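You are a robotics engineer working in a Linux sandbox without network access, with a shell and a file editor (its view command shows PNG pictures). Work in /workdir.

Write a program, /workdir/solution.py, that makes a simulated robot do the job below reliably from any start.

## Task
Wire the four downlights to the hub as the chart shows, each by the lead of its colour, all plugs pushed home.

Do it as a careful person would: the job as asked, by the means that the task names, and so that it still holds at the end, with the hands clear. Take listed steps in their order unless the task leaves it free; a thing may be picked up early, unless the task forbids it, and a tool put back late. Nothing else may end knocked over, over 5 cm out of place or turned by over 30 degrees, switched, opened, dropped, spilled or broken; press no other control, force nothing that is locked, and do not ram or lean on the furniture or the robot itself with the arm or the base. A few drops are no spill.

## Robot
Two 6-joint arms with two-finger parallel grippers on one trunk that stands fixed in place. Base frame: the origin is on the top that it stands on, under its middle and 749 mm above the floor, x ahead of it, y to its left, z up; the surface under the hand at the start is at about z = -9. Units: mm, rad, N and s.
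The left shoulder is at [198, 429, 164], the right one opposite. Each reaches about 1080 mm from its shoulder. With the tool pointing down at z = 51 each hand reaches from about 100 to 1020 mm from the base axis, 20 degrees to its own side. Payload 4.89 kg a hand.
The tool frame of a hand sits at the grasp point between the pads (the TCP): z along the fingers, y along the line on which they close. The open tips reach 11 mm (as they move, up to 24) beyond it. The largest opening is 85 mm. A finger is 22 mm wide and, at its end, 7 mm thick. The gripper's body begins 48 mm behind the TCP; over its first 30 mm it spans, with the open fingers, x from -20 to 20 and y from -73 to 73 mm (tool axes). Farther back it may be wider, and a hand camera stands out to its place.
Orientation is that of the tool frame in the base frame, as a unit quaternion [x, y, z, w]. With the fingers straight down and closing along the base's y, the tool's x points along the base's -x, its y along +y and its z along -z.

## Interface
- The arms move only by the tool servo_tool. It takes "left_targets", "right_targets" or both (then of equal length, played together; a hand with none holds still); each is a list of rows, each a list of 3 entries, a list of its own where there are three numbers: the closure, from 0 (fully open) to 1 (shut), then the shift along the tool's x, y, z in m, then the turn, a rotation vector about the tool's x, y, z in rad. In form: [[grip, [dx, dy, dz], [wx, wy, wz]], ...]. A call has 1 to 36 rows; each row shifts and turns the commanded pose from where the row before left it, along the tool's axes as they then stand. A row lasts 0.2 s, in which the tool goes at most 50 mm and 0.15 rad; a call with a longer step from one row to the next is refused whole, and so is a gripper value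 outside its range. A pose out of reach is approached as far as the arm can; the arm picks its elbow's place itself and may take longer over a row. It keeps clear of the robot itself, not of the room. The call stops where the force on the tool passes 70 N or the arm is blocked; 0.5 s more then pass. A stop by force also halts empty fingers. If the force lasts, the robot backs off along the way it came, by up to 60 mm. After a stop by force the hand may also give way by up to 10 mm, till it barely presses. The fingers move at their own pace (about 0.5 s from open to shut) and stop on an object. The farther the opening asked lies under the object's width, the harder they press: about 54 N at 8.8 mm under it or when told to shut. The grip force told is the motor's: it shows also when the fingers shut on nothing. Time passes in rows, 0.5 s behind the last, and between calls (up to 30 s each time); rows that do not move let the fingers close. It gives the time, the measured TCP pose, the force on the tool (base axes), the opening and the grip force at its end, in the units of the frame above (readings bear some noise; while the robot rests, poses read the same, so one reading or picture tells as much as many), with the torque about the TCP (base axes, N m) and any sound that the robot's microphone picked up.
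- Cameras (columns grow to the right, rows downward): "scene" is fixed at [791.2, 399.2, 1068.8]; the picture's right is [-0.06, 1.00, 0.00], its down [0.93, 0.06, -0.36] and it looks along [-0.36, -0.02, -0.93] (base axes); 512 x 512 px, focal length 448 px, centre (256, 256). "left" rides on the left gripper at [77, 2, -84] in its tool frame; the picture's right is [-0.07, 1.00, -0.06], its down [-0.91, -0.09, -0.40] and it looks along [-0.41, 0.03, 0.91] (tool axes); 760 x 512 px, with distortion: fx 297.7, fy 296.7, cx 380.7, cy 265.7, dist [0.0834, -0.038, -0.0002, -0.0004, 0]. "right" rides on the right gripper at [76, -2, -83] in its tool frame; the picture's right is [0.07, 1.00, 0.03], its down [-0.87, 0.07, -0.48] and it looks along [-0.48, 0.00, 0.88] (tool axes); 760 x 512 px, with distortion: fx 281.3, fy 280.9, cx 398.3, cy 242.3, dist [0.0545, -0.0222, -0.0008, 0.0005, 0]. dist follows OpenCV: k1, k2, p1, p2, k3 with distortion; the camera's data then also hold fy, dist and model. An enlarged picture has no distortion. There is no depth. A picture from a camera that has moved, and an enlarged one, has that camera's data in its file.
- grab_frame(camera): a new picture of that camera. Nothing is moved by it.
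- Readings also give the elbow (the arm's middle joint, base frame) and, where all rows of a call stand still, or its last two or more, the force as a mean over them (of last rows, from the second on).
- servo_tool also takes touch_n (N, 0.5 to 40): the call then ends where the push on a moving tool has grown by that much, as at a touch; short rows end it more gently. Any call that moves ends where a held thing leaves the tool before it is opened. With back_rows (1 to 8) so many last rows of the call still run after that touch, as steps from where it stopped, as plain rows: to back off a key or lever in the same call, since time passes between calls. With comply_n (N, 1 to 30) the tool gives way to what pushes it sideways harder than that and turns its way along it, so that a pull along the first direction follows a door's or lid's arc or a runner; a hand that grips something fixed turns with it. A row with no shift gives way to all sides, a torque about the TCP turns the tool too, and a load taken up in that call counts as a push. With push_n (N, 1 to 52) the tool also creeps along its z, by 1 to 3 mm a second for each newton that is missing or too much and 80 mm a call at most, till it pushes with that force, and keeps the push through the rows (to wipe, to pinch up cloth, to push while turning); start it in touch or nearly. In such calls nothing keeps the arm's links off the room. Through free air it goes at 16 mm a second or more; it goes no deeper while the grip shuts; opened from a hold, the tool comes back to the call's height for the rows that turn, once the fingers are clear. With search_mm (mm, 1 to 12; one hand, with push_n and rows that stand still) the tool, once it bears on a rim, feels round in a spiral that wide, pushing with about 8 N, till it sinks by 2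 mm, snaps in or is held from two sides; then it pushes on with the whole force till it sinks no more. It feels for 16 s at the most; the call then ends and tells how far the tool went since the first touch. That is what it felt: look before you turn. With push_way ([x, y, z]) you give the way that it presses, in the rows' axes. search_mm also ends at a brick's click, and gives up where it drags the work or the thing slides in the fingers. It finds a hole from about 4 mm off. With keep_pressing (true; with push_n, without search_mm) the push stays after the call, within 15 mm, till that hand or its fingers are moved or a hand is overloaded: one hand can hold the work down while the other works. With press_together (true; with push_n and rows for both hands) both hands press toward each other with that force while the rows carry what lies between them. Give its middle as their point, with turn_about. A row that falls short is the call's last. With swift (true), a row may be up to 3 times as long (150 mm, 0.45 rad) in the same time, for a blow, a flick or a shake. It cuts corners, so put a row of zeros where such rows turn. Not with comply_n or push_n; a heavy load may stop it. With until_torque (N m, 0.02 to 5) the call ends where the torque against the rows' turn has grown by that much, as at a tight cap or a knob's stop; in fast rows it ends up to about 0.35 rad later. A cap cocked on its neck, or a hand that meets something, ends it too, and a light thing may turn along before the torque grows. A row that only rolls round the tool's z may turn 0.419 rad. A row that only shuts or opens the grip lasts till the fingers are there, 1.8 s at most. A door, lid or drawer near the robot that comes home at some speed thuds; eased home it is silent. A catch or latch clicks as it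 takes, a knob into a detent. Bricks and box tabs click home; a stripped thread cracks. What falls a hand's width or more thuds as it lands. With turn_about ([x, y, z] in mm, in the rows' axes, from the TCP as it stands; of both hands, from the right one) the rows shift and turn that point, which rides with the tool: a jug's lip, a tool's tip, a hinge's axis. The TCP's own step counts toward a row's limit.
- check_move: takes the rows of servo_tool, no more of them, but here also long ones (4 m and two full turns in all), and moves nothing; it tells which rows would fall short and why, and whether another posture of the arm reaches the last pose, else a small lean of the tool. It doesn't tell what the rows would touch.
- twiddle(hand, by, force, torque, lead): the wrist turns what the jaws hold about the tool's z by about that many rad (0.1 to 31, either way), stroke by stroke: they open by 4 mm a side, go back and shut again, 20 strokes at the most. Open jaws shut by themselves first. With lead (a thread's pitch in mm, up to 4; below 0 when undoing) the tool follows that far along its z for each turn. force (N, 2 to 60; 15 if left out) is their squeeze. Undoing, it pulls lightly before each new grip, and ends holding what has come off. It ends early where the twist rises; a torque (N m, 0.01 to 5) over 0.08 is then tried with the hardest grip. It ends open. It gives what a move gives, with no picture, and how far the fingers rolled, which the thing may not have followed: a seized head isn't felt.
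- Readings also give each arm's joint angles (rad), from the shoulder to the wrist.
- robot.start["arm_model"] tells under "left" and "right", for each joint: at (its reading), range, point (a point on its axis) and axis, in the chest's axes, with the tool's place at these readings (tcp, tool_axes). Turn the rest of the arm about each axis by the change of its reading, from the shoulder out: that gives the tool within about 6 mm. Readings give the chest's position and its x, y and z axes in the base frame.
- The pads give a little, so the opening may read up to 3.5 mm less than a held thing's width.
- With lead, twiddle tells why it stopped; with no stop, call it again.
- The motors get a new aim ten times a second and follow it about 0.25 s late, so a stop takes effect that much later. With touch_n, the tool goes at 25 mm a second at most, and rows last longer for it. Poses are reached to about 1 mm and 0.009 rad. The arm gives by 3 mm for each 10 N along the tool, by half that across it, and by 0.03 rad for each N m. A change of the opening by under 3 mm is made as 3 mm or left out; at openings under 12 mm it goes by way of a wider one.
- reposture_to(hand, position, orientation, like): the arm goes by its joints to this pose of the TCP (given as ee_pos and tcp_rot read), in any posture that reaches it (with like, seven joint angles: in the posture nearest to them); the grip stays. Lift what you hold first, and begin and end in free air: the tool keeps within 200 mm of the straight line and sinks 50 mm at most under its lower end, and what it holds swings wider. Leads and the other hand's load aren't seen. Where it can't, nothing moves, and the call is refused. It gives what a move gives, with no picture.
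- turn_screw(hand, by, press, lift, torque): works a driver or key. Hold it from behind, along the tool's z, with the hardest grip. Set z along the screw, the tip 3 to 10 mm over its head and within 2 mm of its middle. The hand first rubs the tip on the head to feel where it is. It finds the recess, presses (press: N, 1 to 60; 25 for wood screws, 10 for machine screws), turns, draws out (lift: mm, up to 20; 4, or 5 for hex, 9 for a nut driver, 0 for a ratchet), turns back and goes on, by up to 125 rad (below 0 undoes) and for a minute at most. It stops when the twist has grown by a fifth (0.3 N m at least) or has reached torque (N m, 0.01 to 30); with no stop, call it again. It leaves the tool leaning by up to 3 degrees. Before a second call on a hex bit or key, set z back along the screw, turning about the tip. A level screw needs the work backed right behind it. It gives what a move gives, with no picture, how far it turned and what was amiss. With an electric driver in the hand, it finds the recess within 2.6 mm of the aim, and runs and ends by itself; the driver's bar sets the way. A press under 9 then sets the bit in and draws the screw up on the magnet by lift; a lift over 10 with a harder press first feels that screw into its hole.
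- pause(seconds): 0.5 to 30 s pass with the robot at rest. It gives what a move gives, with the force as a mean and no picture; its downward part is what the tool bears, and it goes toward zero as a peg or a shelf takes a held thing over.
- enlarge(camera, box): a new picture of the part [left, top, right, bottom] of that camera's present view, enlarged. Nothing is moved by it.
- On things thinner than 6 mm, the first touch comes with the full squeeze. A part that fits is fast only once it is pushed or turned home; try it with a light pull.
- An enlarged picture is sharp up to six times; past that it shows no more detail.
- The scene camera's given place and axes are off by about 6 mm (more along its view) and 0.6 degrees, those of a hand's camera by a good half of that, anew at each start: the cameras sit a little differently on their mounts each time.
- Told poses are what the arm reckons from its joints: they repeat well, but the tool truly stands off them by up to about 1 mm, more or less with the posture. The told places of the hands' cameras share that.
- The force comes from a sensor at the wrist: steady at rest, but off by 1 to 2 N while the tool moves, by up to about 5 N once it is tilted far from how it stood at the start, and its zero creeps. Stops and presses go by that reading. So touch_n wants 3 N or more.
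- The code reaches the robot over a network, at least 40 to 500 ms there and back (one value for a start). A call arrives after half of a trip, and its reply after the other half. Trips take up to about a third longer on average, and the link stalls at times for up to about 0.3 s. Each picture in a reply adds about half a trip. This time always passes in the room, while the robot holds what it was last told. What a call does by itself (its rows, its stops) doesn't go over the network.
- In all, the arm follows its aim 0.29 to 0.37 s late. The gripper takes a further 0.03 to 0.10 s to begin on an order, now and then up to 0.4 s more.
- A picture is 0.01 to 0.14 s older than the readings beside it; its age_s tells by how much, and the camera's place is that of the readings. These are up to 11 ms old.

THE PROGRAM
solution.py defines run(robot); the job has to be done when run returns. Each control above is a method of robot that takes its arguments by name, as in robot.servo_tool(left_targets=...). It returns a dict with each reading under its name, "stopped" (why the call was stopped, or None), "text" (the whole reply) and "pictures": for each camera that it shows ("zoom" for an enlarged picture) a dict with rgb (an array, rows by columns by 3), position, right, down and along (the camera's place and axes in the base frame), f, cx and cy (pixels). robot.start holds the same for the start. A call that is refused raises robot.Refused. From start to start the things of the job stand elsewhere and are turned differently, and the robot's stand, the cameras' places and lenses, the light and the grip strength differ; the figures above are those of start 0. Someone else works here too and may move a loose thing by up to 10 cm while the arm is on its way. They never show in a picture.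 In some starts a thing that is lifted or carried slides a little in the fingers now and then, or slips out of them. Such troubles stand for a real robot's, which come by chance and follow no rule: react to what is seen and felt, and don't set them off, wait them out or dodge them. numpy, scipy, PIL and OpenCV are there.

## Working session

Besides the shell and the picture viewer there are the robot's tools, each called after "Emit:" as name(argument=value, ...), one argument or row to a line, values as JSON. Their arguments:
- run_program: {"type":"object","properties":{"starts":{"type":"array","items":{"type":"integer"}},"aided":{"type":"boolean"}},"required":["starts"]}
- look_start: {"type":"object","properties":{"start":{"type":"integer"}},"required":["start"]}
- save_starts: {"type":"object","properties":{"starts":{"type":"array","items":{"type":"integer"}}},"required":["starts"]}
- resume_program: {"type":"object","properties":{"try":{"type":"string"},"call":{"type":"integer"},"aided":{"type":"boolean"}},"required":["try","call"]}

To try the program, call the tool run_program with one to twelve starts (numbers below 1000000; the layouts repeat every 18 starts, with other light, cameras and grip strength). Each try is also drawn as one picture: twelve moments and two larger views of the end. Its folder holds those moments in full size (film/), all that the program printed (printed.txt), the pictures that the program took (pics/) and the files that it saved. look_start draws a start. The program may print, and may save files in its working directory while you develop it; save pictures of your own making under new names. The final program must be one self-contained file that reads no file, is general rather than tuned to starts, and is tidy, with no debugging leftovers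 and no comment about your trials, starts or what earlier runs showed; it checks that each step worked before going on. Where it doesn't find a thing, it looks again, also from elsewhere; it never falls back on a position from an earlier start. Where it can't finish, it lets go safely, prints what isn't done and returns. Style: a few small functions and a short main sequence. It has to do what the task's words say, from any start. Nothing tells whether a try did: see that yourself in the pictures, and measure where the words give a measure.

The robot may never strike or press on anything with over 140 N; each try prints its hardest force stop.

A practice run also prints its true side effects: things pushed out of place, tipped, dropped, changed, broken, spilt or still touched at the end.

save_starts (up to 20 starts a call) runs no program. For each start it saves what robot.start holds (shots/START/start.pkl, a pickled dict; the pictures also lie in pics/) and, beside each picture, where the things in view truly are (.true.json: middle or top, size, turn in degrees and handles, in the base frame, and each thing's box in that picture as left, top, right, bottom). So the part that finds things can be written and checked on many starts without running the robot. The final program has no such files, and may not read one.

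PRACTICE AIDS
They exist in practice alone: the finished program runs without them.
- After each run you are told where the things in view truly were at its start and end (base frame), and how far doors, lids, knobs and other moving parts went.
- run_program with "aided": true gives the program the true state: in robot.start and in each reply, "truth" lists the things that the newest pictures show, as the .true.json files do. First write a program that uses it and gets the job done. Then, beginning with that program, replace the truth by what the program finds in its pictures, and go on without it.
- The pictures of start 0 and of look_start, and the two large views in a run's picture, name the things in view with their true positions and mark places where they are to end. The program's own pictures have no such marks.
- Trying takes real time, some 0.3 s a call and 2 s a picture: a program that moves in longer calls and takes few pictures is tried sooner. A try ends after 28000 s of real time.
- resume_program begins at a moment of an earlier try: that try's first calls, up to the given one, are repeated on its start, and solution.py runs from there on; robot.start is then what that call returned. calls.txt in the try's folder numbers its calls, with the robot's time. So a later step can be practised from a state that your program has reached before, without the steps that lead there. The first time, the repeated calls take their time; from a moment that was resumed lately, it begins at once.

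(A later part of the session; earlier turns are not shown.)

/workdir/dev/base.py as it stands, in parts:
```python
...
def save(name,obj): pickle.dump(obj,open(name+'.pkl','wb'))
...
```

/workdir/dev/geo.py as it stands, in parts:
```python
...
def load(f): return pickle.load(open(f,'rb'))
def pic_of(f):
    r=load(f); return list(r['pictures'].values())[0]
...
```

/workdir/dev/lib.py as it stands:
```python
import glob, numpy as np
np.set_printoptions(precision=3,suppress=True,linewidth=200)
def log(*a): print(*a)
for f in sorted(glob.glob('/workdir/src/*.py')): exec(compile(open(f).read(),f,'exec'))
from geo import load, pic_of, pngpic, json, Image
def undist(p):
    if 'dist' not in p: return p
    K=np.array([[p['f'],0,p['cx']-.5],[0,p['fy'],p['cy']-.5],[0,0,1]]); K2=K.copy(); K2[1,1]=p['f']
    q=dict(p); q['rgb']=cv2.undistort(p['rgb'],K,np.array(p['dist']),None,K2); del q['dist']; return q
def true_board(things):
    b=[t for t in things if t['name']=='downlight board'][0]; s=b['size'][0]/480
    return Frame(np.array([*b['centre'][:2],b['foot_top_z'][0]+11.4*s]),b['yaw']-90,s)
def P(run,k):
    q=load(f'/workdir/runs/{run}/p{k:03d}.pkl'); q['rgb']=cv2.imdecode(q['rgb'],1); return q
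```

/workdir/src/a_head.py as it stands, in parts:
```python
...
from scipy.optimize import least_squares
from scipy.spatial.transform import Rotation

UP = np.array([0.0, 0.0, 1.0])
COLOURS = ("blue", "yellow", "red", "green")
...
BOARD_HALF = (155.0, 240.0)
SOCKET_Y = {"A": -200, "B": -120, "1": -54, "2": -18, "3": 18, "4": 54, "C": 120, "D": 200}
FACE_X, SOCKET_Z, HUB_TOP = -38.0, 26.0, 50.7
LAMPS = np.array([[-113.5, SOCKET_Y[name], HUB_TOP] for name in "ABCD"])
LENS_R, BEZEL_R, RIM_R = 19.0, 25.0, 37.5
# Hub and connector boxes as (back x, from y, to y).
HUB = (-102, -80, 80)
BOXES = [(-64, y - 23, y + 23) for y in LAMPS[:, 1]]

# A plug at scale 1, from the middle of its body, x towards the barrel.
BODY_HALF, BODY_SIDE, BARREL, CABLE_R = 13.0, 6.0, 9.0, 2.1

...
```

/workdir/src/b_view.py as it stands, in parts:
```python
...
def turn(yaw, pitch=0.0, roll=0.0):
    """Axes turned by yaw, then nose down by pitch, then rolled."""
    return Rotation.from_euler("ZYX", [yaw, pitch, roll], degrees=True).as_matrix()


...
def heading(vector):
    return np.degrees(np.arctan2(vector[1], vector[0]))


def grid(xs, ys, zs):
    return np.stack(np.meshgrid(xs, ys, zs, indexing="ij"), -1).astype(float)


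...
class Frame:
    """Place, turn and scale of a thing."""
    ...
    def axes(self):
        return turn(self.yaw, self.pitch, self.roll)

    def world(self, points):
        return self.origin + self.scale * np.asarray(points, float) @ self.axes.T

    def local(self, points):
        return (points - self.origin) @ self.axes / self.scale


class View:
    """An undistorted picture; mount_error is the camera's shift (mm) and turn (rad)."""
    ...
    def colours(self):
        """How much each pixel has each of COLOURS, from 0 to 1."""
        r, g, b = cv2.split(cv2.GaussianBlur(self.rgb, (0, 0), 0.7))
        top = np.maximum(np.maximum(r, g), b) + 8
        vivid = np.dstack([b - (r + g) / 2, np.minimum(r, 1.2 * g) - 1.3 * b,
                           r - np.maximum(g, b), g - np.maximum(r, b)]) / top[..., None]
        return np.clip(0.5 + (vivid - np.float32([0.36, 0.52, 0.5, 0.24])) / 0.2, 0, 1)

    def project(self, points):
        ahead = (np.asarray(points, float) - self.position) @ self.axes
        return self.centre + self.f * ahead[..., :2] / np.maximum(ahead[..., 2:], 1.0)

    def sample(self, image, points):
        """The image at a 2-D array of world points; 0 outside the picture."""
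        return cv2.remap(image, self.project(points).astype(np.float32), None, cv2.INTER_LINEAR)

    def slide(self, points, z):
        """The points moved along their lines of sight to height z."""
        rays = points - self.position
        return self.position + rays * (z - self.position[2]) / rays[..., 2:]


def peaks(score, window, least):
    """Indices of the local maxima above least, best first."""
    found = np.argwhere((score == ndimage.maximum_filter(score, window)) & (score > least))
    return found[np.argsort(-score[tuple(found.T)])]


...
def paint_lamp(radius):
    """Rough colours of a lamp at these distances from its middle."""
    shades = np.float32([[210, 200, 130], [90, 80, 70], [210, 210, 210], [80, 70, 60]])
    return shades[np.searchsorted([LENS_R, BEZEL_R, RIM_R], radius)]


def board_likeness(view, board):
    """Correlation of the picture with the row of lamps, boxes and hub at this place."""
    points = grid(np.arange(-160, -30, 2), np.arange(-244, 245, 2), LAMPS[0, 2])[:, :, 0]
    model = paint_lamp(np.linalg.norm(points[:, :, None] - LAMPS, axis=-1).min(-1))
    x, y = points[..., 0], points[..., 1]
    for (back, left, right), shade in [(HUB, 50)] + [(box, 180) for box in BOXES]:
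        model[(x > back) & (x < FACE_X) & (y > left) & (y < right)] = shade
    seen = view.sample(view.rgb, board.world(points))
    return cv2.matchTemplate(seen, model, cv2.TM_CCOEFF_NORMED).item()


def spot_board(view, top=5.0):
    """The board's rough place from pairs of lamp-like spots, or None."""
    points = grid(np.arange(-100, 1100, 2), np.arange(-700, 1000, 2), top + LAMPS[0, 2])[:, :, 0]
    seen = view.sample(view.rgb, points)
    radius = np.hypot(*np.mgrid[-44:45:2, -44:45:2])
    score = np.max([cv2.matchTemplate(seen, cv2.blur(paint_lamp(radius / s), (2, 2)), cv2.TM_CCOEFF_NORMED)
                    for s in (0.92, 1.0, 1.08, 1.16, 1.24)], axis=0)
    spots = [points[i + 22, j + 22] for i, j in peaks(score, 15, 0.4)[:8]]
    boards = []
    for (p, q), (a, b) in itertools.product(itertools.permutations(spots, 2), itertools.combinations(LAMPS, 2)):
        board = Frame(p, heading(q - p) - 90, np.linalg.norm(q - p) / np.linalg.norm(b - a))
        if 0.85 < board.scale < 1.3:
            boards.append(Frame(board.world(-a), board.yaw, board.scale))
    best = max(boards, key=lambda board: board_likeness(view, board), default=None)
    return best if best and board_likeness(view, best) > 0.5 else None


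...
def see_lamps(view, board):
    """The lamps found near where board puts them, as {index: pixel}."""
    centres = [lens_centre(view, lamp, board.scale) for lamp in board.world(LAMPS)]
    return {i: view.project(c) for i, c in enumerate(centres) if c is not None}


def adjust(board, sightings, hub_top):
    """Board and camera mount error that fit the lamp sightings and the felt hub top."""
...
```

View /workdir/v/m.png

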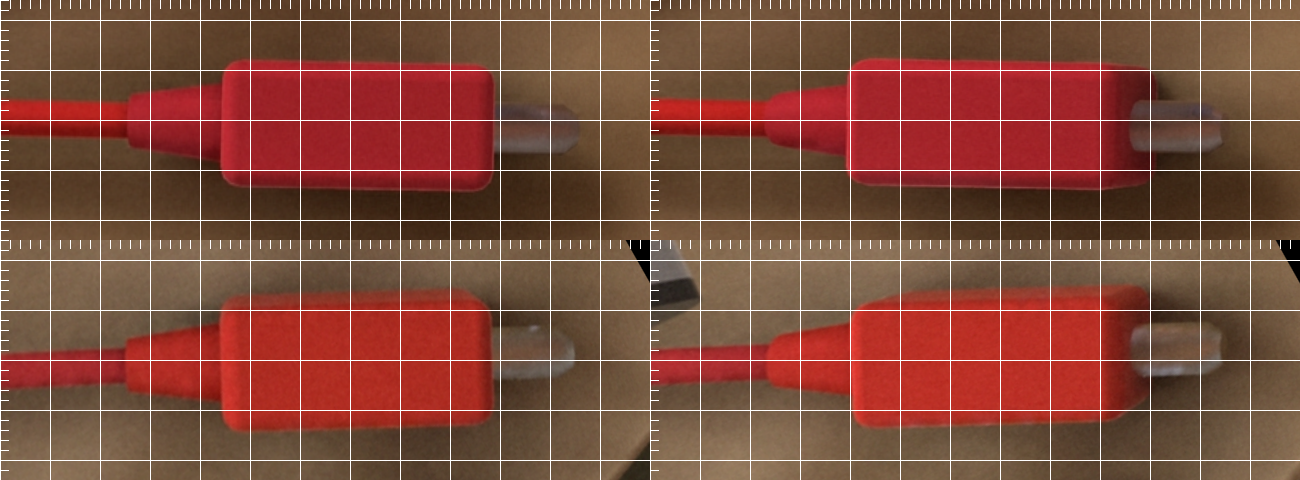

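```bash
cd /workdir; python3 - <<'EOF'
s=open('src/a_head.py').read()
s=s.replace("-38.0, 26.0, 50.7","-37.2, 26.0, 50.7").replace("HUB = (-102, -80, 80)","HUB = (-103, -79.5, 79.5)").replace("(-64, y - 23, y + 23)","(-66, y - 22.5, y + 22.5)")
s=s.replace("BODY_HALF, BODY_SIDE, BARREL, CABLE_R = 13.0, 6.0, 9.0, 2.1","BODY_HALF, BODY_SIDE, BARREL, SLEEVE = 13.0, 6.0, 9.0, 10.0")
s=s.replace("from scipy.spatial.transform import Rotation\n","from scipy.spatial.transform import Rotation\nfrom scipy.special import ndtr\n")
open('src/a_head.py','w').write(s)
s=open('src/b_view.py').read()
a=s.index("def board_likeness"); b=s.index("def spot_board")
s=s[:a]+'''def board_likeness(view, board):
    """How well the picture matches the lamps, and the boxes and hub before them, at this place."""
    points = grid(np.arange(-156, -30, 2), np.arange(-244, 245, 2), HUB_TOP)[:, :, 0]
    model = paint_lamp(np.linalg.norm(points[:, :, None] - LAMPS, axis=-1).min(-1))
    x, y = points[..., 0], points[..., 1]
    for (back, left, right), shade in [(HUB, 70)] + [(box, 180) for box in BOXES]:
        model[(x > back) & (x < FACE_X) & (y > left) & (y < right)] = shade
    seen = view.sample(view.rgb, board.world(points))
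    front = x[:, 0] > BOXES[0][0]
    pairs = [(seen[~front], model[~front]), (cv2.blur(seen[front], (13, 13)), cv2.blur(model[front], (13, 13)))]
    return np.mean([cv2.matchTemplate(a, b, cv2.TM_CCOEFF_NORMED) for a, b in pairs])


def in_fittings(board, points, margin=0.0):
    """Which points lie in the hub, a connector box or the row of lamps."""
    x, y, z = np.moveaxis(board.local(points), -1, 0)
    inside = (x < LAMPS[0, 0] + RIM_R + margin) & (np.abs(y) < BOARD_HALF[1] + margin)
    for _, left, right in [HUB] + BOXES:
        inside |= (x < FACE_X + margin) & (y > left - margin) & (y < right + margin)
    return inside & (z < HUB_TOP + margin)


'''+s[b:]
s+='''

def rim_colour(view, board):
    """The colour cast of the lamps' white rims."""
    around = 31 * np.array([turn(angle)[:, 0] for angle in range(0, 360, 5)])
    seen = view.sample(view.rgb, board.world(LAMPS[:, None] + around)).reshape(-1, 3)
    seen = seen[seen.min(1) > 0]
    seen = seen[seen.max(1) <= max(245, np.percentile(seen.max(1), 10))]
    return np.median(seen / seen.mean(1, keepdims=True), axis=0)
'''
open('src/b_view.py','w').write(s)
EOF
cat > src/c_plug.py <<'EOF'


# ---------------------------------------------------------------- the plugs

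def plug_shape():
    """Surface points of a plug's two coloured convex parts: rounded body and tapered sleeve."""
    ways = grid([0, 1], [0, 1], [0, 1]).reshape(-1, 3)[1:]
    corner = np.array([BODY_HALF, BODY_SIDE, BODY_SIDE]) + 1.6 * (ways / np.linalg.norm(ways, axis=1)[:, None] - 1)
    body = grid([-1, 1], [-1, 1], [-1, 1]).reshape(-1, 1, 3) * corner
    sleeve = [turn(0, 0, angle) @ [-BODY_HALF - back, radius, 0]
              for angle in range(0, 360, 30) for back, radius in ((-3, 4.4), (SLEEVE, 2.6))]
    return body.reshape(-1, 3), np.array(sleeve)


PLUG_SHAPE = plug_shape()


def outside_outline(view, plug, pixels):
    """How far each pixel lies outside the plug's outline, in pixels."""
    distances = []
    for part in PLUG_SHAPE:
        corners = view.project(plug.world(part))
        hull = corners[cv2.convexHull(corners.astype(np.float32), returnPoints=False)[:, 0]]
        normals = (np.roll(hull, -1, axis=0) - hull)[:, ::-1] * [1, -1]
        normals /= np.linalg.norm(normals, axis=1)[:, None] + 1e-9
        distances.append((normals @ pixels.T - (normals * hull).sum(1)[:, None]).max(0))
    return np.minimum(*distances)


def evidence(view, board, colour, points):
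    """At each point: how much of the colour shows, and how far the view there is unhindered."""
    seen = view.sample(view.colours, points)
    own = seen[..., COLOURS.index(colour)]
    free = np.clip(1 + own - seen.sum(-1), 0, 1) * view.sample(view.rgb, points).any(-1)
    for height in (20, 35, HUB_TOP - 0.1):
        z = board.world([0, 0, height])[2]
        free[in_fittings(board, view.slide(points, z)) & (z > points[..., 2])] = 0
    return own, np.maximum(ndimage.minimum_filter(free, 3), ndimage.minimum_filter(own, 3))


def find_plugs(view, board, colour, points):
    """Plugs of a colour on a level 1 mm grid of points, as (plug, score), best first."""
    own, free = evidence(view, board, colour, points)
    vote = np.pad((2 * own - 1) * free, 45)
    offsets = grid(np.arange(-34, 35), np.arange(-34, 35), 0)[:, :, 0] / board.scale
    stencils = []
    for angle in range(0, 360, 10):
        x, y, _ = np.moveaxis(offsets @ turn(angle), -1, 0)
        body = (np.abs(x) < BODY_HALF) & (np.abs(y) < BODY_SIDE)
        tail = (x < -BODY_HALF - 3) & (x > -31) & (np.abs(y) < 1.8)
        nose = (x > BODY_HALF + 3) & (x < BODY_HALF + 10) & (np.abs(y) < BODY_SIDE)
        flanks = (x < BODY_HALF) & (x > -28) & (np.abs(y) < 12) & (np.abs(y) > np.where(x < -16, 5, 8))
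        stencils.append(np.float32(sum(weight * part / part.sum() for weight, part in
                                       ((0.5, body), (0.15, tail), (-0.15, nose), (-0.2, flanks)))))
    found = []
    for i, j in peaks(cv2.GaussianBlur(own, (0, 0), 4.5), 21, 0.4)[:6]:
        scores = np.array([cv2.matchTemplate(vote[i:i + 91, j:j + 91], s, cv2.TM_CCORR) for s in stencils])
        k, di, dj = np.unravel_index(scores.argmax(), scores.shape)
        rows, columns = points[1, 0] - points[0, 0], points[0, 1] - points[0, 0]
        place = points[i, j] + (di - 11) * rows + (dj - 11) * columns
        found.append((Frame(place, heading(rows) + 10 * k, board.scale), scores.max()))
    found.sort(key=lambda item: -item[1])
    return [(plug, score) for n, (plug, score) in enumerate(found) if score > 0.4
            and all(np.linalg.norm(plug.origin - better.origin) > 11 for better, _ in found[:n])]


def fit_plug(views, board, colour, guess, slack=(10, 10, 10, 20, 15, 15)):
    """The plug near guess whose outline best fits the views, and the share that doesn't fit.

    slack is how far guess may be off: along its x, y, z and in yaw, pitch, roll.
    """
    targets = []
    for view in views:
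        span = np.arange(-40, 40, 0.5)
        points = guess.origin + grid(span, span, 0)[:, :, 0]
        own, free = evidence(view, board, colour, points)
        pixels = view.project(points).reshape(-1, 2)
        per_mm = view.f / ((guess.origin - view.position) @ view.axes[:, 2])
        near = outside_outline(view, guess, pixels) < 7 * per_mm
        targets.append((view, pixels[near], 0.55 * per_mm, cv2.GaussianBlur(own, (0, 0), 1).ravel()[near],
                        ndimage.minimum_filter(free, 3).ravel()[near]))

    def moved(x):
        return Frame(guess.origin + guess.axes @ x[:3], guess.yaw + x[3], guess.scale,
                     guess.pitch + x[4], guess.roll + x[5])

    def covers(x):
        return [ndtr(-outside_outline(view, moved(x), pixels) / blur) for view, pixels, blur, _, _ in targets]

    own, free = (np.concatenate([target[k] for target in targets]) for k in (3, 4))
    fit = least_squares(lambda x: np.append(free * (np.concatenate(covers(x - 10)) - own), 2 * (x - 10) / slack),
                        np.full(6, 10.0), diff_step=1e-3, method="lm", ftol=1e-4, max_nfev=250)
    cover = free * np.concatenate(covers(fit.x - 10))
    return moved(fit.x - 10), 1 - np.minimum(cover, own).sum() / (cover.sum() + 1)
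EOF
cat > dev/t4.py <<'EOF'
from lib import *
import time,os
bad=[]
for d in sorted(os.listdir('shots'),key=int):
    st=load(f'shots/{d}/start.pkl'); T=true_board(json.load(open(f'shots/{d}/pics/000_scene.true.json'))['things'])
    v=View(st['pictures']['scene']); b=spot_board(v); fl=Frame(b.world([-227,0,0]),b.yaw+180,b.scale)
    bad.append([np.linalg.norm(b.origin-T.origin),board_likeness(v,b),board_likeness(v,fl)])
print(np.min(bad,0),np.max(bad,0))
ims=[]
for s in (2,9,19):
    th=load(f'runs/007_start{s}/v0.pkl')['truth']; T=true_board(th)
    S=[(p,see_lamps(View(p),T)) for p in [undist(pic_of(f'runs/007_start{s}/v{k}.pkl')) for k in range(5)]]
    b,e=adjust(T,S,T.origin[2]+HUB_TOP*T.scale)
    w=rim_colour(View(S[1][0],e),b); print('white',w)
    v=View(S[0][0],e,w); pts=b.origin+grid(np.arange(-60,220),np.arange(-300,300),6*b.scale)[:,:,0]@b.axes.T
    t=time.time()
    for col in COLOURS:
        print(col,[(np.round(min(np.linalg.norm(p.origin-x['centre']) for x in th if x['name']==col+' plug'),1).item(),round(float(sc),2)) for p,sc in find_plugs(v,b,col,pts)],end=' ')
    print(time.time()-t)
    vz=View(pic_of(f'runs/007_start{s}/zl.pkl'),e); c=vz.sample(vz.rgb,b.world(grid(np.arange(-60,-40,1),[-138,-137,-136,-104,-103],50.7)[:,:,0])).reshape(-1,3); c=c[c.min(1)>0]; w=np.median(c/c.mean(1)[:,None],0); print('zoom white',w)
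    for col,sg in (('red',-1),('green',1)):
        Pp=sorted([np.array(t['centre']) for t in th if t['name']==col+' plug'],key=lambda p:-sg*p@b.axes[:,1])[0]
        vs=[View(pic_of(f'runs/007_start{s}/{col}{j}.pkl'),e,w) for j in (0,1)]
        g,sc=find_plugs(vs[0],b,col,Pp+[5,5,4]+grid(np.arange(-50,50),np.arange(-50,50),0)[:,:,0])[0]
        t=time.time(); f,m=fit_plug(vs,b,col,g); print(col,sc,f.origin-Pp,b.local(f.origin)[2].round(2),np.array([f.yaw-g.yaw,f.pitch,f.roll,m,time.time()-t]))
    for vv in (v,vs[1]):
        im=np.hstack([np.clip(vv.rgb,0,255),np.clip(vv.colours@np.array([[0,80,255],[255,255,0],[255,0,0],[0,255,0]]),0,255)]).astype('uint8'); ims.append(cv2.resize(im,(760,256),interpolation=cv2.INTER_AREA))
Image.fromarray(np.vstack([np.hstack(ims[i:i+2]) for i in (0,2,4)])).save('v/m.png')
EOF
export PYTHONPATH=dev:$PYTHONPATH; python3 dev/t4.py
```

```text
[0.461 0.745 0.366] [23.38   0.863  0.599]
adjust [524.621 281.835  42.171   1.13   -0.614   2.342  -0.703   0.002   0.      0.004] 0.34410614766721215 0.8580929619328682
white [1.053 1.011 0.937]
blue [(1.5, 0.9), (3.9, 0.86)] yellow [(1.0, 0.92), (71.6, 0.45), (109.9, 0.42)] red [(1.2, 0.95), (2.9, 0.52)] green [(4.1, 0.91), (0.5, 0.87)] 0.39992642402648926
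zoom white [0.991 1.047 0.962]
red 0.9756273 [0.146 0.082 1.011] 7.24 [0.171 5.955 0.87  0.051 0.082]
green 0.9289137 [ 0.253 -0.568  0.524] 6.8 [-2.009  5.298 -0.051  0.034  0.066]
adjust [472.57  318.686  45.88    1.129   5.302   2.079  -0.26    0.005  -0.001  -0.002] 0.3733746942292079 0.8957017678965481
white [1.052 0.964 0.984]
blue [(1.0, 0.9), (3.8, 0.79)] yellow [(1.7, 0.94), (1.7, 0.77)] red [(0.7, 0.96), (95.1, 0.44)] green [(0.7, 0.79), (0.9, 0.76)] 0.30516672134399414
zoom white [1.074 0.975 0.951]
red 0.9849625 [0.71  0.088 1.694] 6.91 [0.266 5.253 0.046 0.033 0.054]
green 0.8442948 [ 0.185 -0.764  0.98 ] 6.28 [-5.26   8.06  -1.01   0.057  0.053]
adjust [467.042 289.575  43.77    1.135   2.962   4.459   2.102   0.001   0.005  -0.005] 0.3768919898300708 0.8300573493512073
white [0.991 1.024 0.985]
blue [(0.4, 0.87), (4.8, 0.73)] yellow [(1.7, 0.84)] red [(0.6, 0.88)] green [(1.8, 0.74), (7.4, 0.67)] 0.25084495544433594
zoom white [1.017 0.993 0.99 ]
red 0.91989315 [ 0.084 -0.473  0.968] 7.07 [3.64  2.621 2.051 0.038 0.056]
green 0.90446204 [-0.328 -0.545  0.139] 6.33 [ 0.842  4.885 -0.94   0.023  0.081]
```

View /workdir/v/m.png

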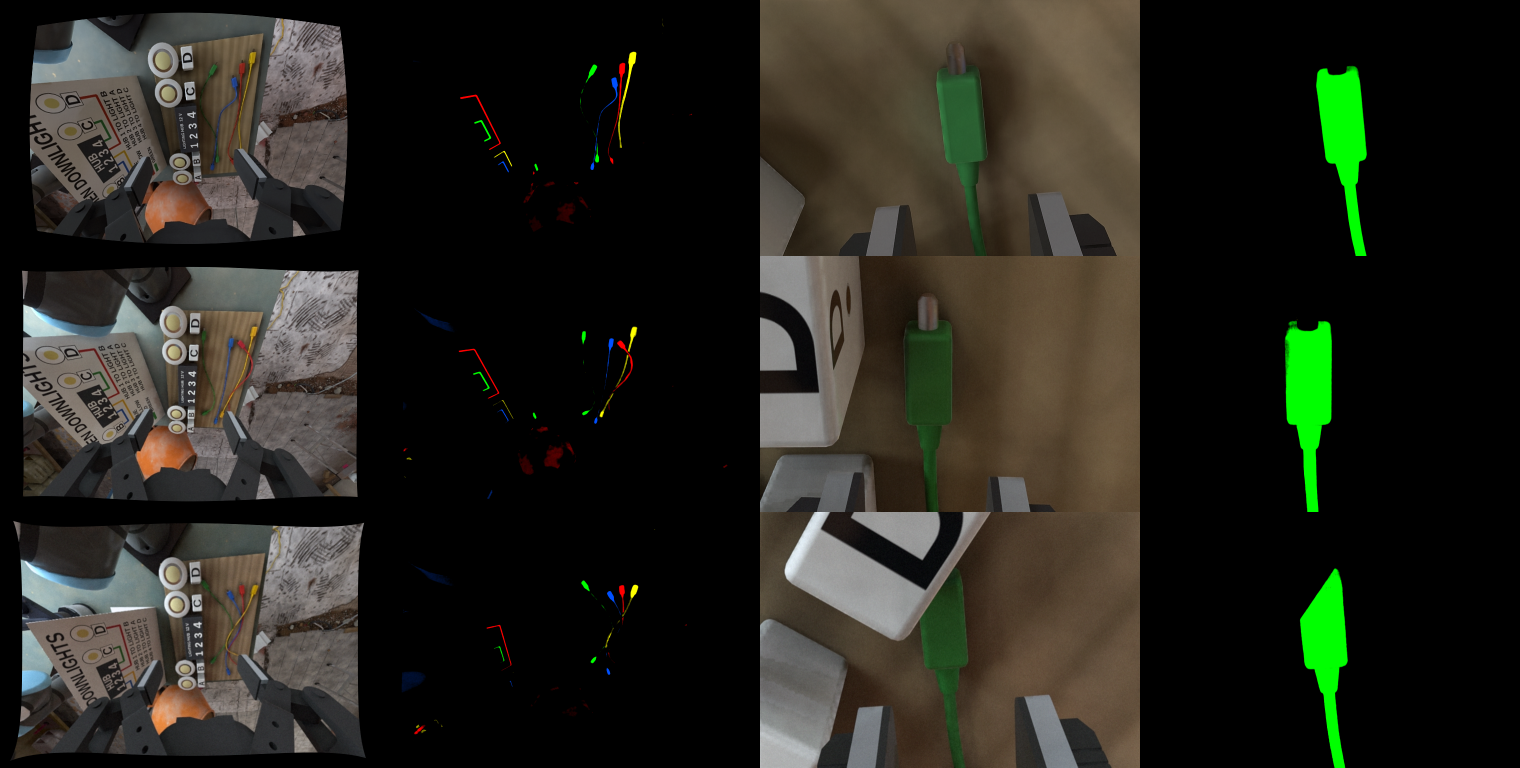

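```bash
cd /workdir && ls -la . src dev runs && cat src/a_head.py src/b_view.py
```

```text
.:
total 56
drwxr-xr-x  9 agent agent  4096 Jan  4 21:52 .
drwxr-xr-x 22 root  root   4096 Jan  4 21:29 ..
drwxr-xr-x  2 agent agent  4096 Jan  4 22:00 dev
drwxr-xr-x  2 agent agent  4096 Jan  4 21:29 pics
drwxr-xr-x 12 agent agent  4096 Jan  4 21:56 runs
drwxr-xr-x 32 agent agent  4096 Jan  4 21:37 shots
-rw-r--r--  1 agent agent 17436 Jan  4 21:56 solution.py
drwxr-xr-x  2 agent agent  4096 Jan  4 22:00 src
drwxr-xr-x  3 agent agent  4096 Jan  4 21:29 start0
drwxr-xr-x  2 agent agent  4096 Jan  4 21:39 v

dev:
total 80
drwxr-xr-x 2 agent agent 4096 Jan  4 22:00 .
drwxr-xr-x 9 agent agent 4096 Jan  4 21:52 ..
-rw-r--r-- 1 agent agent 2854 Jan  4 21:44 base.py
-rw-r--r-- 1 agent agent 1267 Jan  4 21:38 e1.py
-rw-r--r-- 1 agent agent 1326 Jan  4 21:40 e2.py
-rw-r--r-- 1 agent agent 1544 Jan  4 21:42 e3.py
-rw-r--r-- 1 agent agent 2040 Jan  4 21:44 e4.py
-rw-r--r-- 1 agent agent 2982 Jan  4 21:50 e5.py
-rw-r--r-- 1 agent agent 2503 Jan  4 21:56 e6.py
-rw-r--r-- 1 agent agent 1491 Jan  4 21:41 geo.py
-rw-r--r-- 1 agent agent  797 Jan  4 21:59 lib.py
-rw-r--r-- 1 agent agent  877 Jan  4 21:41 m1.py
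-rw-r--r-- 1 agent agent 1411 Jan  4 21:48 m2.py
-rw-r--r-- 1 agent agent  339 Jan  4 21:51 mk.py
-rw-r--r-- 1 agent agent  392 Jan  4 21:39 mont.py
-rw-r--r-- 1 agent agent  926 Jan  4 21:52 t1.py
-rw-r--r-- 1 agent agent 1201 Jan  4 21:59 t2.py
-rw-r--r-- 1 agent agent 2005 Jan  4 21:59 t3.py
-rw-r--r-- 1 agent agent 2155 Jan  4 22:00 t4.py
-rw-r--r-- 1 agent agent 1423 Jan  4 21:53 wrap.py

runs:
total 48
drwxr-xr-x 12 agent agent 4096 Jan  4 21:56 .
drwxr-xr-x  9 agent agent 4096 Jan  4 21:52 ..
drwxr-xr-x  4 agent agent 4096 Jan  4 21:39 003_start0
drwxr-xr-x  4 agent agent 4096 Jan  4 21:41 004_start0
drwxr-xr-x  4 agent agent 4096 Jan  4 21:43 005_start0
drwxr-xr-x  4 agent agent 4096 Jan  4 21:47 006_start0
drwxr-xr-x  4 agent agent 4096 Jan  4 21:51 007_start19
drwxr-xr-x  4 agent agent 4096 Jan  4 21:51 007_start2
drwxr-xr-x  4 agent agent 4096 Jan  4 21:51 007_start9
drwxr-xr-x  4 agent agent 4096 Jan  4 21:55 008_start0
drwxr-xr-x  4 agent agent 4096 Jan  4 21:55 008_start5
drwxr-xr-x  4 agent agent 4096 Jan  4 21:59 009_start5

src:
total 40
drwxr-xr-x 2 agent agent 4096 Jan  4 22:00 .
drwxr-xr-x 9 agent agent 4096 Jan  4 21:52 ..
-rw-r--r-- 1 agent agent 1380 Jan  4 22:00 a_head.py
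-rw-r--r-- 1 agent agent 8476 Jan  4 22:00 b_view.py
-rw-r--r-- 1 agent agent 5051 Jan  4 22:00 c_plug.py
-rw-r--r-- 1 agent agent 4715 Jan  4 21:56 e_arm.py
"""Wire four downlights to their hub as the chart shows.

The right hand holds the board down; the left hand looks, picks each plug and
pushes it home. Lengths are in mm, angles in degrees unless said otherwise.
"""
import itertools
from dataclasses import dataclass
from functools import cached_property

import cv2
import numpy as np
from scipy import ndimage
from scipy.optimize import least_squares
from scipy.spatial.transform import Rotation
from scipy.special import ndtr

UP = np.array([0.0, 0.0, 1.0])
COLOURS = ("blue", "yellow", "red", "green")

# The board's build at scale 1, from the middle of its top face:
# x towards its front, y along the row from light A to light D, z up.
BOARD_HALF = (155.0, 240.0)
SOCKET_Y = {"A": -200, "B": -120, "1": -54, "2": -18, "3": 18, "4": 54, "C": 120, "D": 200}
FACE_X, SOCKET_Z, HUB_TOP = -37.2, 26.0, 50.7
LAMPS = np.array([[-113.5, SOCKET_Y[name], HUB_TOP] for name in "ABCD"])
LENS_R, BEZEL_R, RIM_R = 19.0, 25.0, 37.5
# Hub and connector boxes as (back x, from y, to y).
HUB = (-103, -79.5, 79.5)
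BOXES = [(-66, y - 22.5, y + 22.5) for y in LAMPS[:, 1]]

# A plug at scale 1, from the middle of its body, x towards the barrel.
BODY_HALF, BODY_SIDE, BARREL, SLEEVE = 13.0, 6.0, 9.0, 10.0

FINGERTIP = 24.0    # how far the nearly shut fingers reach beyond the TCP


class Failed(Exception):
    """A step did not work out."""


# ---------------------------------------------------------------- geometry

def turn(yaw, pitch=0.0, roll=0.0):
    """Axes turned by yaw, then nose down by pitch, then rolled."""
    return Rotation.from_euler("ZYX", [yaw, pitch, roll], degrees=True).as_matrix()


def tool_axes(pose):
    """Tool axes of a pose [x, y, z, yaw, pitch, roll]; upright means fingers down."""
    return turn(*pose[3:]) * [1, -1, -1]


def wrap(angle):
    return (angle + 180) % 360 - 180


def heading(vector):
    return np.degrees(np.arctan2(vector[1], vector[0]))


def grid(xs, ys, zs):
    return np.stack(np.meshgrid(xs, ys, zs, indexing="ij"), -1).astype(float)


@dataclass
class Frame:
    """Place, turn and scale of a thing."""
    origin: np.ndarray
    yaw: float
    scale: float = 1.0
    pitch: float = 0.0
    roll: float = 0.0

    @property
    def axes(self):
        return turn(self.yaw, self.pitch, self.roll)

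    def world(self, points):
        return self.origin + self.scale * np.asarray(points, float) @ self.axes.T

    def local(self, points):
        return (points - self.origin) @ self.axes / self.scale


class View:
    """An undistorted picture; mount_error is the camera's shift (mm) and turn (rad)."""

    def __init__(self, picture, mount_error=np.zeros(6), white=np.ones(3)):
        self.picture = picture
        told = np.column_stack([picture[k] for k in ("right", "down", "along")])
        self.position = picture["position"] + told @ mount_error[:3]
        self.axes = told @ Rotation.from_rotvec(mount_error[3:]).as_matrix()
        self.f = picture["f"]
        self.centre = np.array([picture["cx"], picture["cy"]]) - 0.5
        self.white = white

    @cached_property
    def rgb(self):
        return (self.picture["rgb"] / self.white).astype(np.float32)

    @cached_property
    def colours(self):
        """How much each pixel has each of COLOURS, from 0 to 1."""
        r, g, b = cv2.split(cv2.GaussianBlur(self.rgb, (0, 0), 0.7))
        top = np.maximum(np.maximum(r, g), b) + 8
        vivid = np.dstack([b - (r + g) / 2, np.minimum(r, 1.2 * g) - 1.3 * b,
                           r - np.maximum(g, b), g - np.maximum(r, b)]) / top[..., None]
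        return np.clip(0.5 + (vivid - np.float32([0.36, 0.52, 0.5, 0.24])) / 0.2, 0, 1)

    def project(self, points):
        ahead = (np.asarray(points, float) - self.position) @ self.axes
        return self.centre + self.f * ahead[..., :2] / np.maximum(ahead[..., 2:], 1.0)

    def sample(self, image, points):
        """The image at a 2-D array of world points; 0 outside the picture."""
        return cv2.remap(image, self.project(points).astype(np.float32), None, cv2.INTER_LINEAR)

    def slide(self, points, z):
        """The points moved along their lines of sight to height z."""
        rays = points - self.position
        return self.position + rays * (z - self.position[2]) / rays[..., 2:]


def peaks(score, window, least):
    """Indices of the local maxima above least, best first."""
    found = np.argwhere((score == ndimage.maximum_filter(score, window)) & (score > least))
    return found[np.argsort(-score[tuple(found.T)])]


# ---------------------------------------------------------------- the board

def paint_lamp(radius):
    """Rough colours of a lamp at these distances from its middle."""
    shades = np.float32([[210, 200, 130], [90, 80, 70], [210, 210, 210], [80, 70, 60]])
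    return shades[np.searchsorted([LENS_R, BEZEL_R, RIM_R], radius)]


def board_likeness(view, board):
    """How well the picture matches the lamps, and the boxes and hub before them, at this place."""
    points = grid(np.arange(-156, -30, 2), np.arange(-244, 245, 2), HUB_TOP)[:, :, 0]
    model = paint_lamp(np.linalg.norm(points[:, :, None] - LAMPS, axis=-1).min(-1))
    x, y = points[..., 0], points[..., 1]
    for (back, left, right), shade in [(HUB, 70)] + [(box, 180) for box in BOXES]:
        model[(x > back) & (x < FACE_X) & (y > left) & (y < right)] = shade
    seen = view.sample(view.rgb, board.world(points))
    front = x[:, 0] > BOXES[0][0]
    pairs = [(seen[~front], model[~front]), (cv2.blur(seen[front], (13, 13)), cv2.blur(model[front], (13, 13)))]
    return np.mean([cv2.matchTemplate(a, b, cv2.TM_CCOEFF_NORMED) for a, b in pairs])


def in_fittings(board, points, margin=0.0):
    """Which points lie in the hub, a connector box or the row of lamps."""
    x, y, z = np.moveaxis(board.local(points), -1, 0)
    inside = (x < LAMPS[0, 0] + RIM_R + margin) & (np.abs(y) < BOARD_HALF[1] + margin)
    for _, left, right in [HUB] + BOXES:
        inside |= (x < FACE_X + margin) & (y > left - margin) & (y < right + margin)
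    return inside & (z < HUB_TOP + margin)


def spot_board(view, top=5.0):
    """The board's rough place from pairs of lamp-like spots, or None."""
    points = grid(np.arange(-100, 1100, 2), np.arange(-700, 1000, 2), top + LAMPS[0, 2])[:, :, 0]
    seen = view.sample(view.rgb, points)
    radius = np.hypot(*np.mgrid[-44:45:2, -44:45:2])
    score = np.max([cv2.matchTemplate(seen, cv2.blur(paint_lamp(radius / s), (2, 2)), cv2.TM_CCOEFF_NORMED)
                    for s in (0.92, 1.0, 1.08, 1.16, 1.24)], axis=0)
    spots = [points[i + 22, j + 22] for i, j in peaks(score, 15, 0.4)[:8]]
    boards = []
    for (p, q), (a, b) in itertools.product(itertools.permutations(spots, 2), itertools.combinations(LAMPS, 2)):
        board = Frame(p, heading(q - p) - 90, np.linalg.norm(q - p) / np.linalg.norm(b - a))
        if 0.85 < board.scale < 1.3:
            boards.append(Frame(board.world(-a), board.yaw, board.scale))
    best = max(boards, key=lambda board: board_likeness(view, board), default=None)
    return best if best and board_likeness(view, best) > 0.5 else None


def lens_centre(view, guess, scale):
    """The middle of the lamp's lens near guess (at guess's height), or None."""
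    span = np.arange(-64, 65.0)
    points = guess + scale * grid(span, span, 0)[:, :, 0]
    model = paint_lamp(np.hypot(*np.mgrid[-28:29, -28:29]))
    score = cv2.matchTemplate(view.sample(view.rgb, points), model, cv2.TM_CCOEFF_NORMED)
    i, j = np.unravel_index(score.argmax(), score.shape)
    centre = points[i + 28, j + 28]
    angles = np.radians(np.arange(0, 360, 4))
    spokes = np.column_stack([np.cos(angles), np.sin(angles), 0 * angles])
    radii = scale * (LENS_R + np.arange(-3.5, 3.5, 0.1))
    profile = view.sample(view.rgb, centre + spokes[:, None] * radii[:, None])
    change = np.linalg.norm(ndimage.gaussian_filter1d(profile, 5, axis=1, order=1), axis=-1)
    edge = spokes[:, :2] * radii[change.argmax(1), None]
    fit = least_squares(lambda c: np.linalg.norm(edge - c[:2], axis=1) - c[2],
                        [0, 0, scale * LENS_R], loss="cauchy", f_scale=0.2)
    if score.max() < 0.35 or np.mean(np.abs(fit.fun) < 0.5) < 0.7:
        return None
    return centre + [*fit.x[:2], 0]


def see_lamps(view, board):
    """The lamps found near where board puts them, as {index: pixel}."""
    centres = [lens_centre(view, lamp, board.scale) for lamp in board.world(LAMPS)]
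    return {i: view.project(c) for i, c in enumerate(centres) if c is not None}


def adjust(board, sightings, hub_top):
    """Board and camera mount error that fit the lamp sightings and the felt hub top."""
    def unpack(x):
        return Frame(np.array([x[0], x[1], hub_top - HUB_TOP * x[3]]), x[2], x[3]), x[4:]

    def misses(x):
        frame, error = unpack(x)
        out = [0.5 * error / [4, 4, 4, 0.007, 0.007, 0.007]]
        for picture, lamps in sightings:
            view = View(picture, error)
            for i, pixel in lamps.items():
                lamp = frame.world(LAMPS[i])
                out.append((view.project(lamp) - pixel) * ((lamp - view.position) @ view.axes[:, 2]) / view.f)
        return np.concatenate(out)

    start = [*board.origin[:2], board.yaw, board.scale, *np.zeros(6)]
    fit = least_squares(misses, start, loss="soft_l1", x_scale="jac")
    log("adjust", fit.x, np.std(fit.fun), np.abs(fit.fun).max())  # DEV
    return unpack(fit.x)


def rim_colour(view, board):
    """The colour cast of the lamps' white rims."""
    around = 31 * np.array([turn(angle)[:, 0] for angle in range(0, 360, 5)])
    seen = view.sample(view.rgb, board.world(LAMPS[:, None] + around)).reshape(-1, 3)
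    seen = seen[seen.min(1) > 0]
    seen = seen[seen.max(1) <= max(245, np.percentile(seen.max(1), 10))]
    return np.median(seen / seen.mean(1, keepdims=True), axis=0)
```

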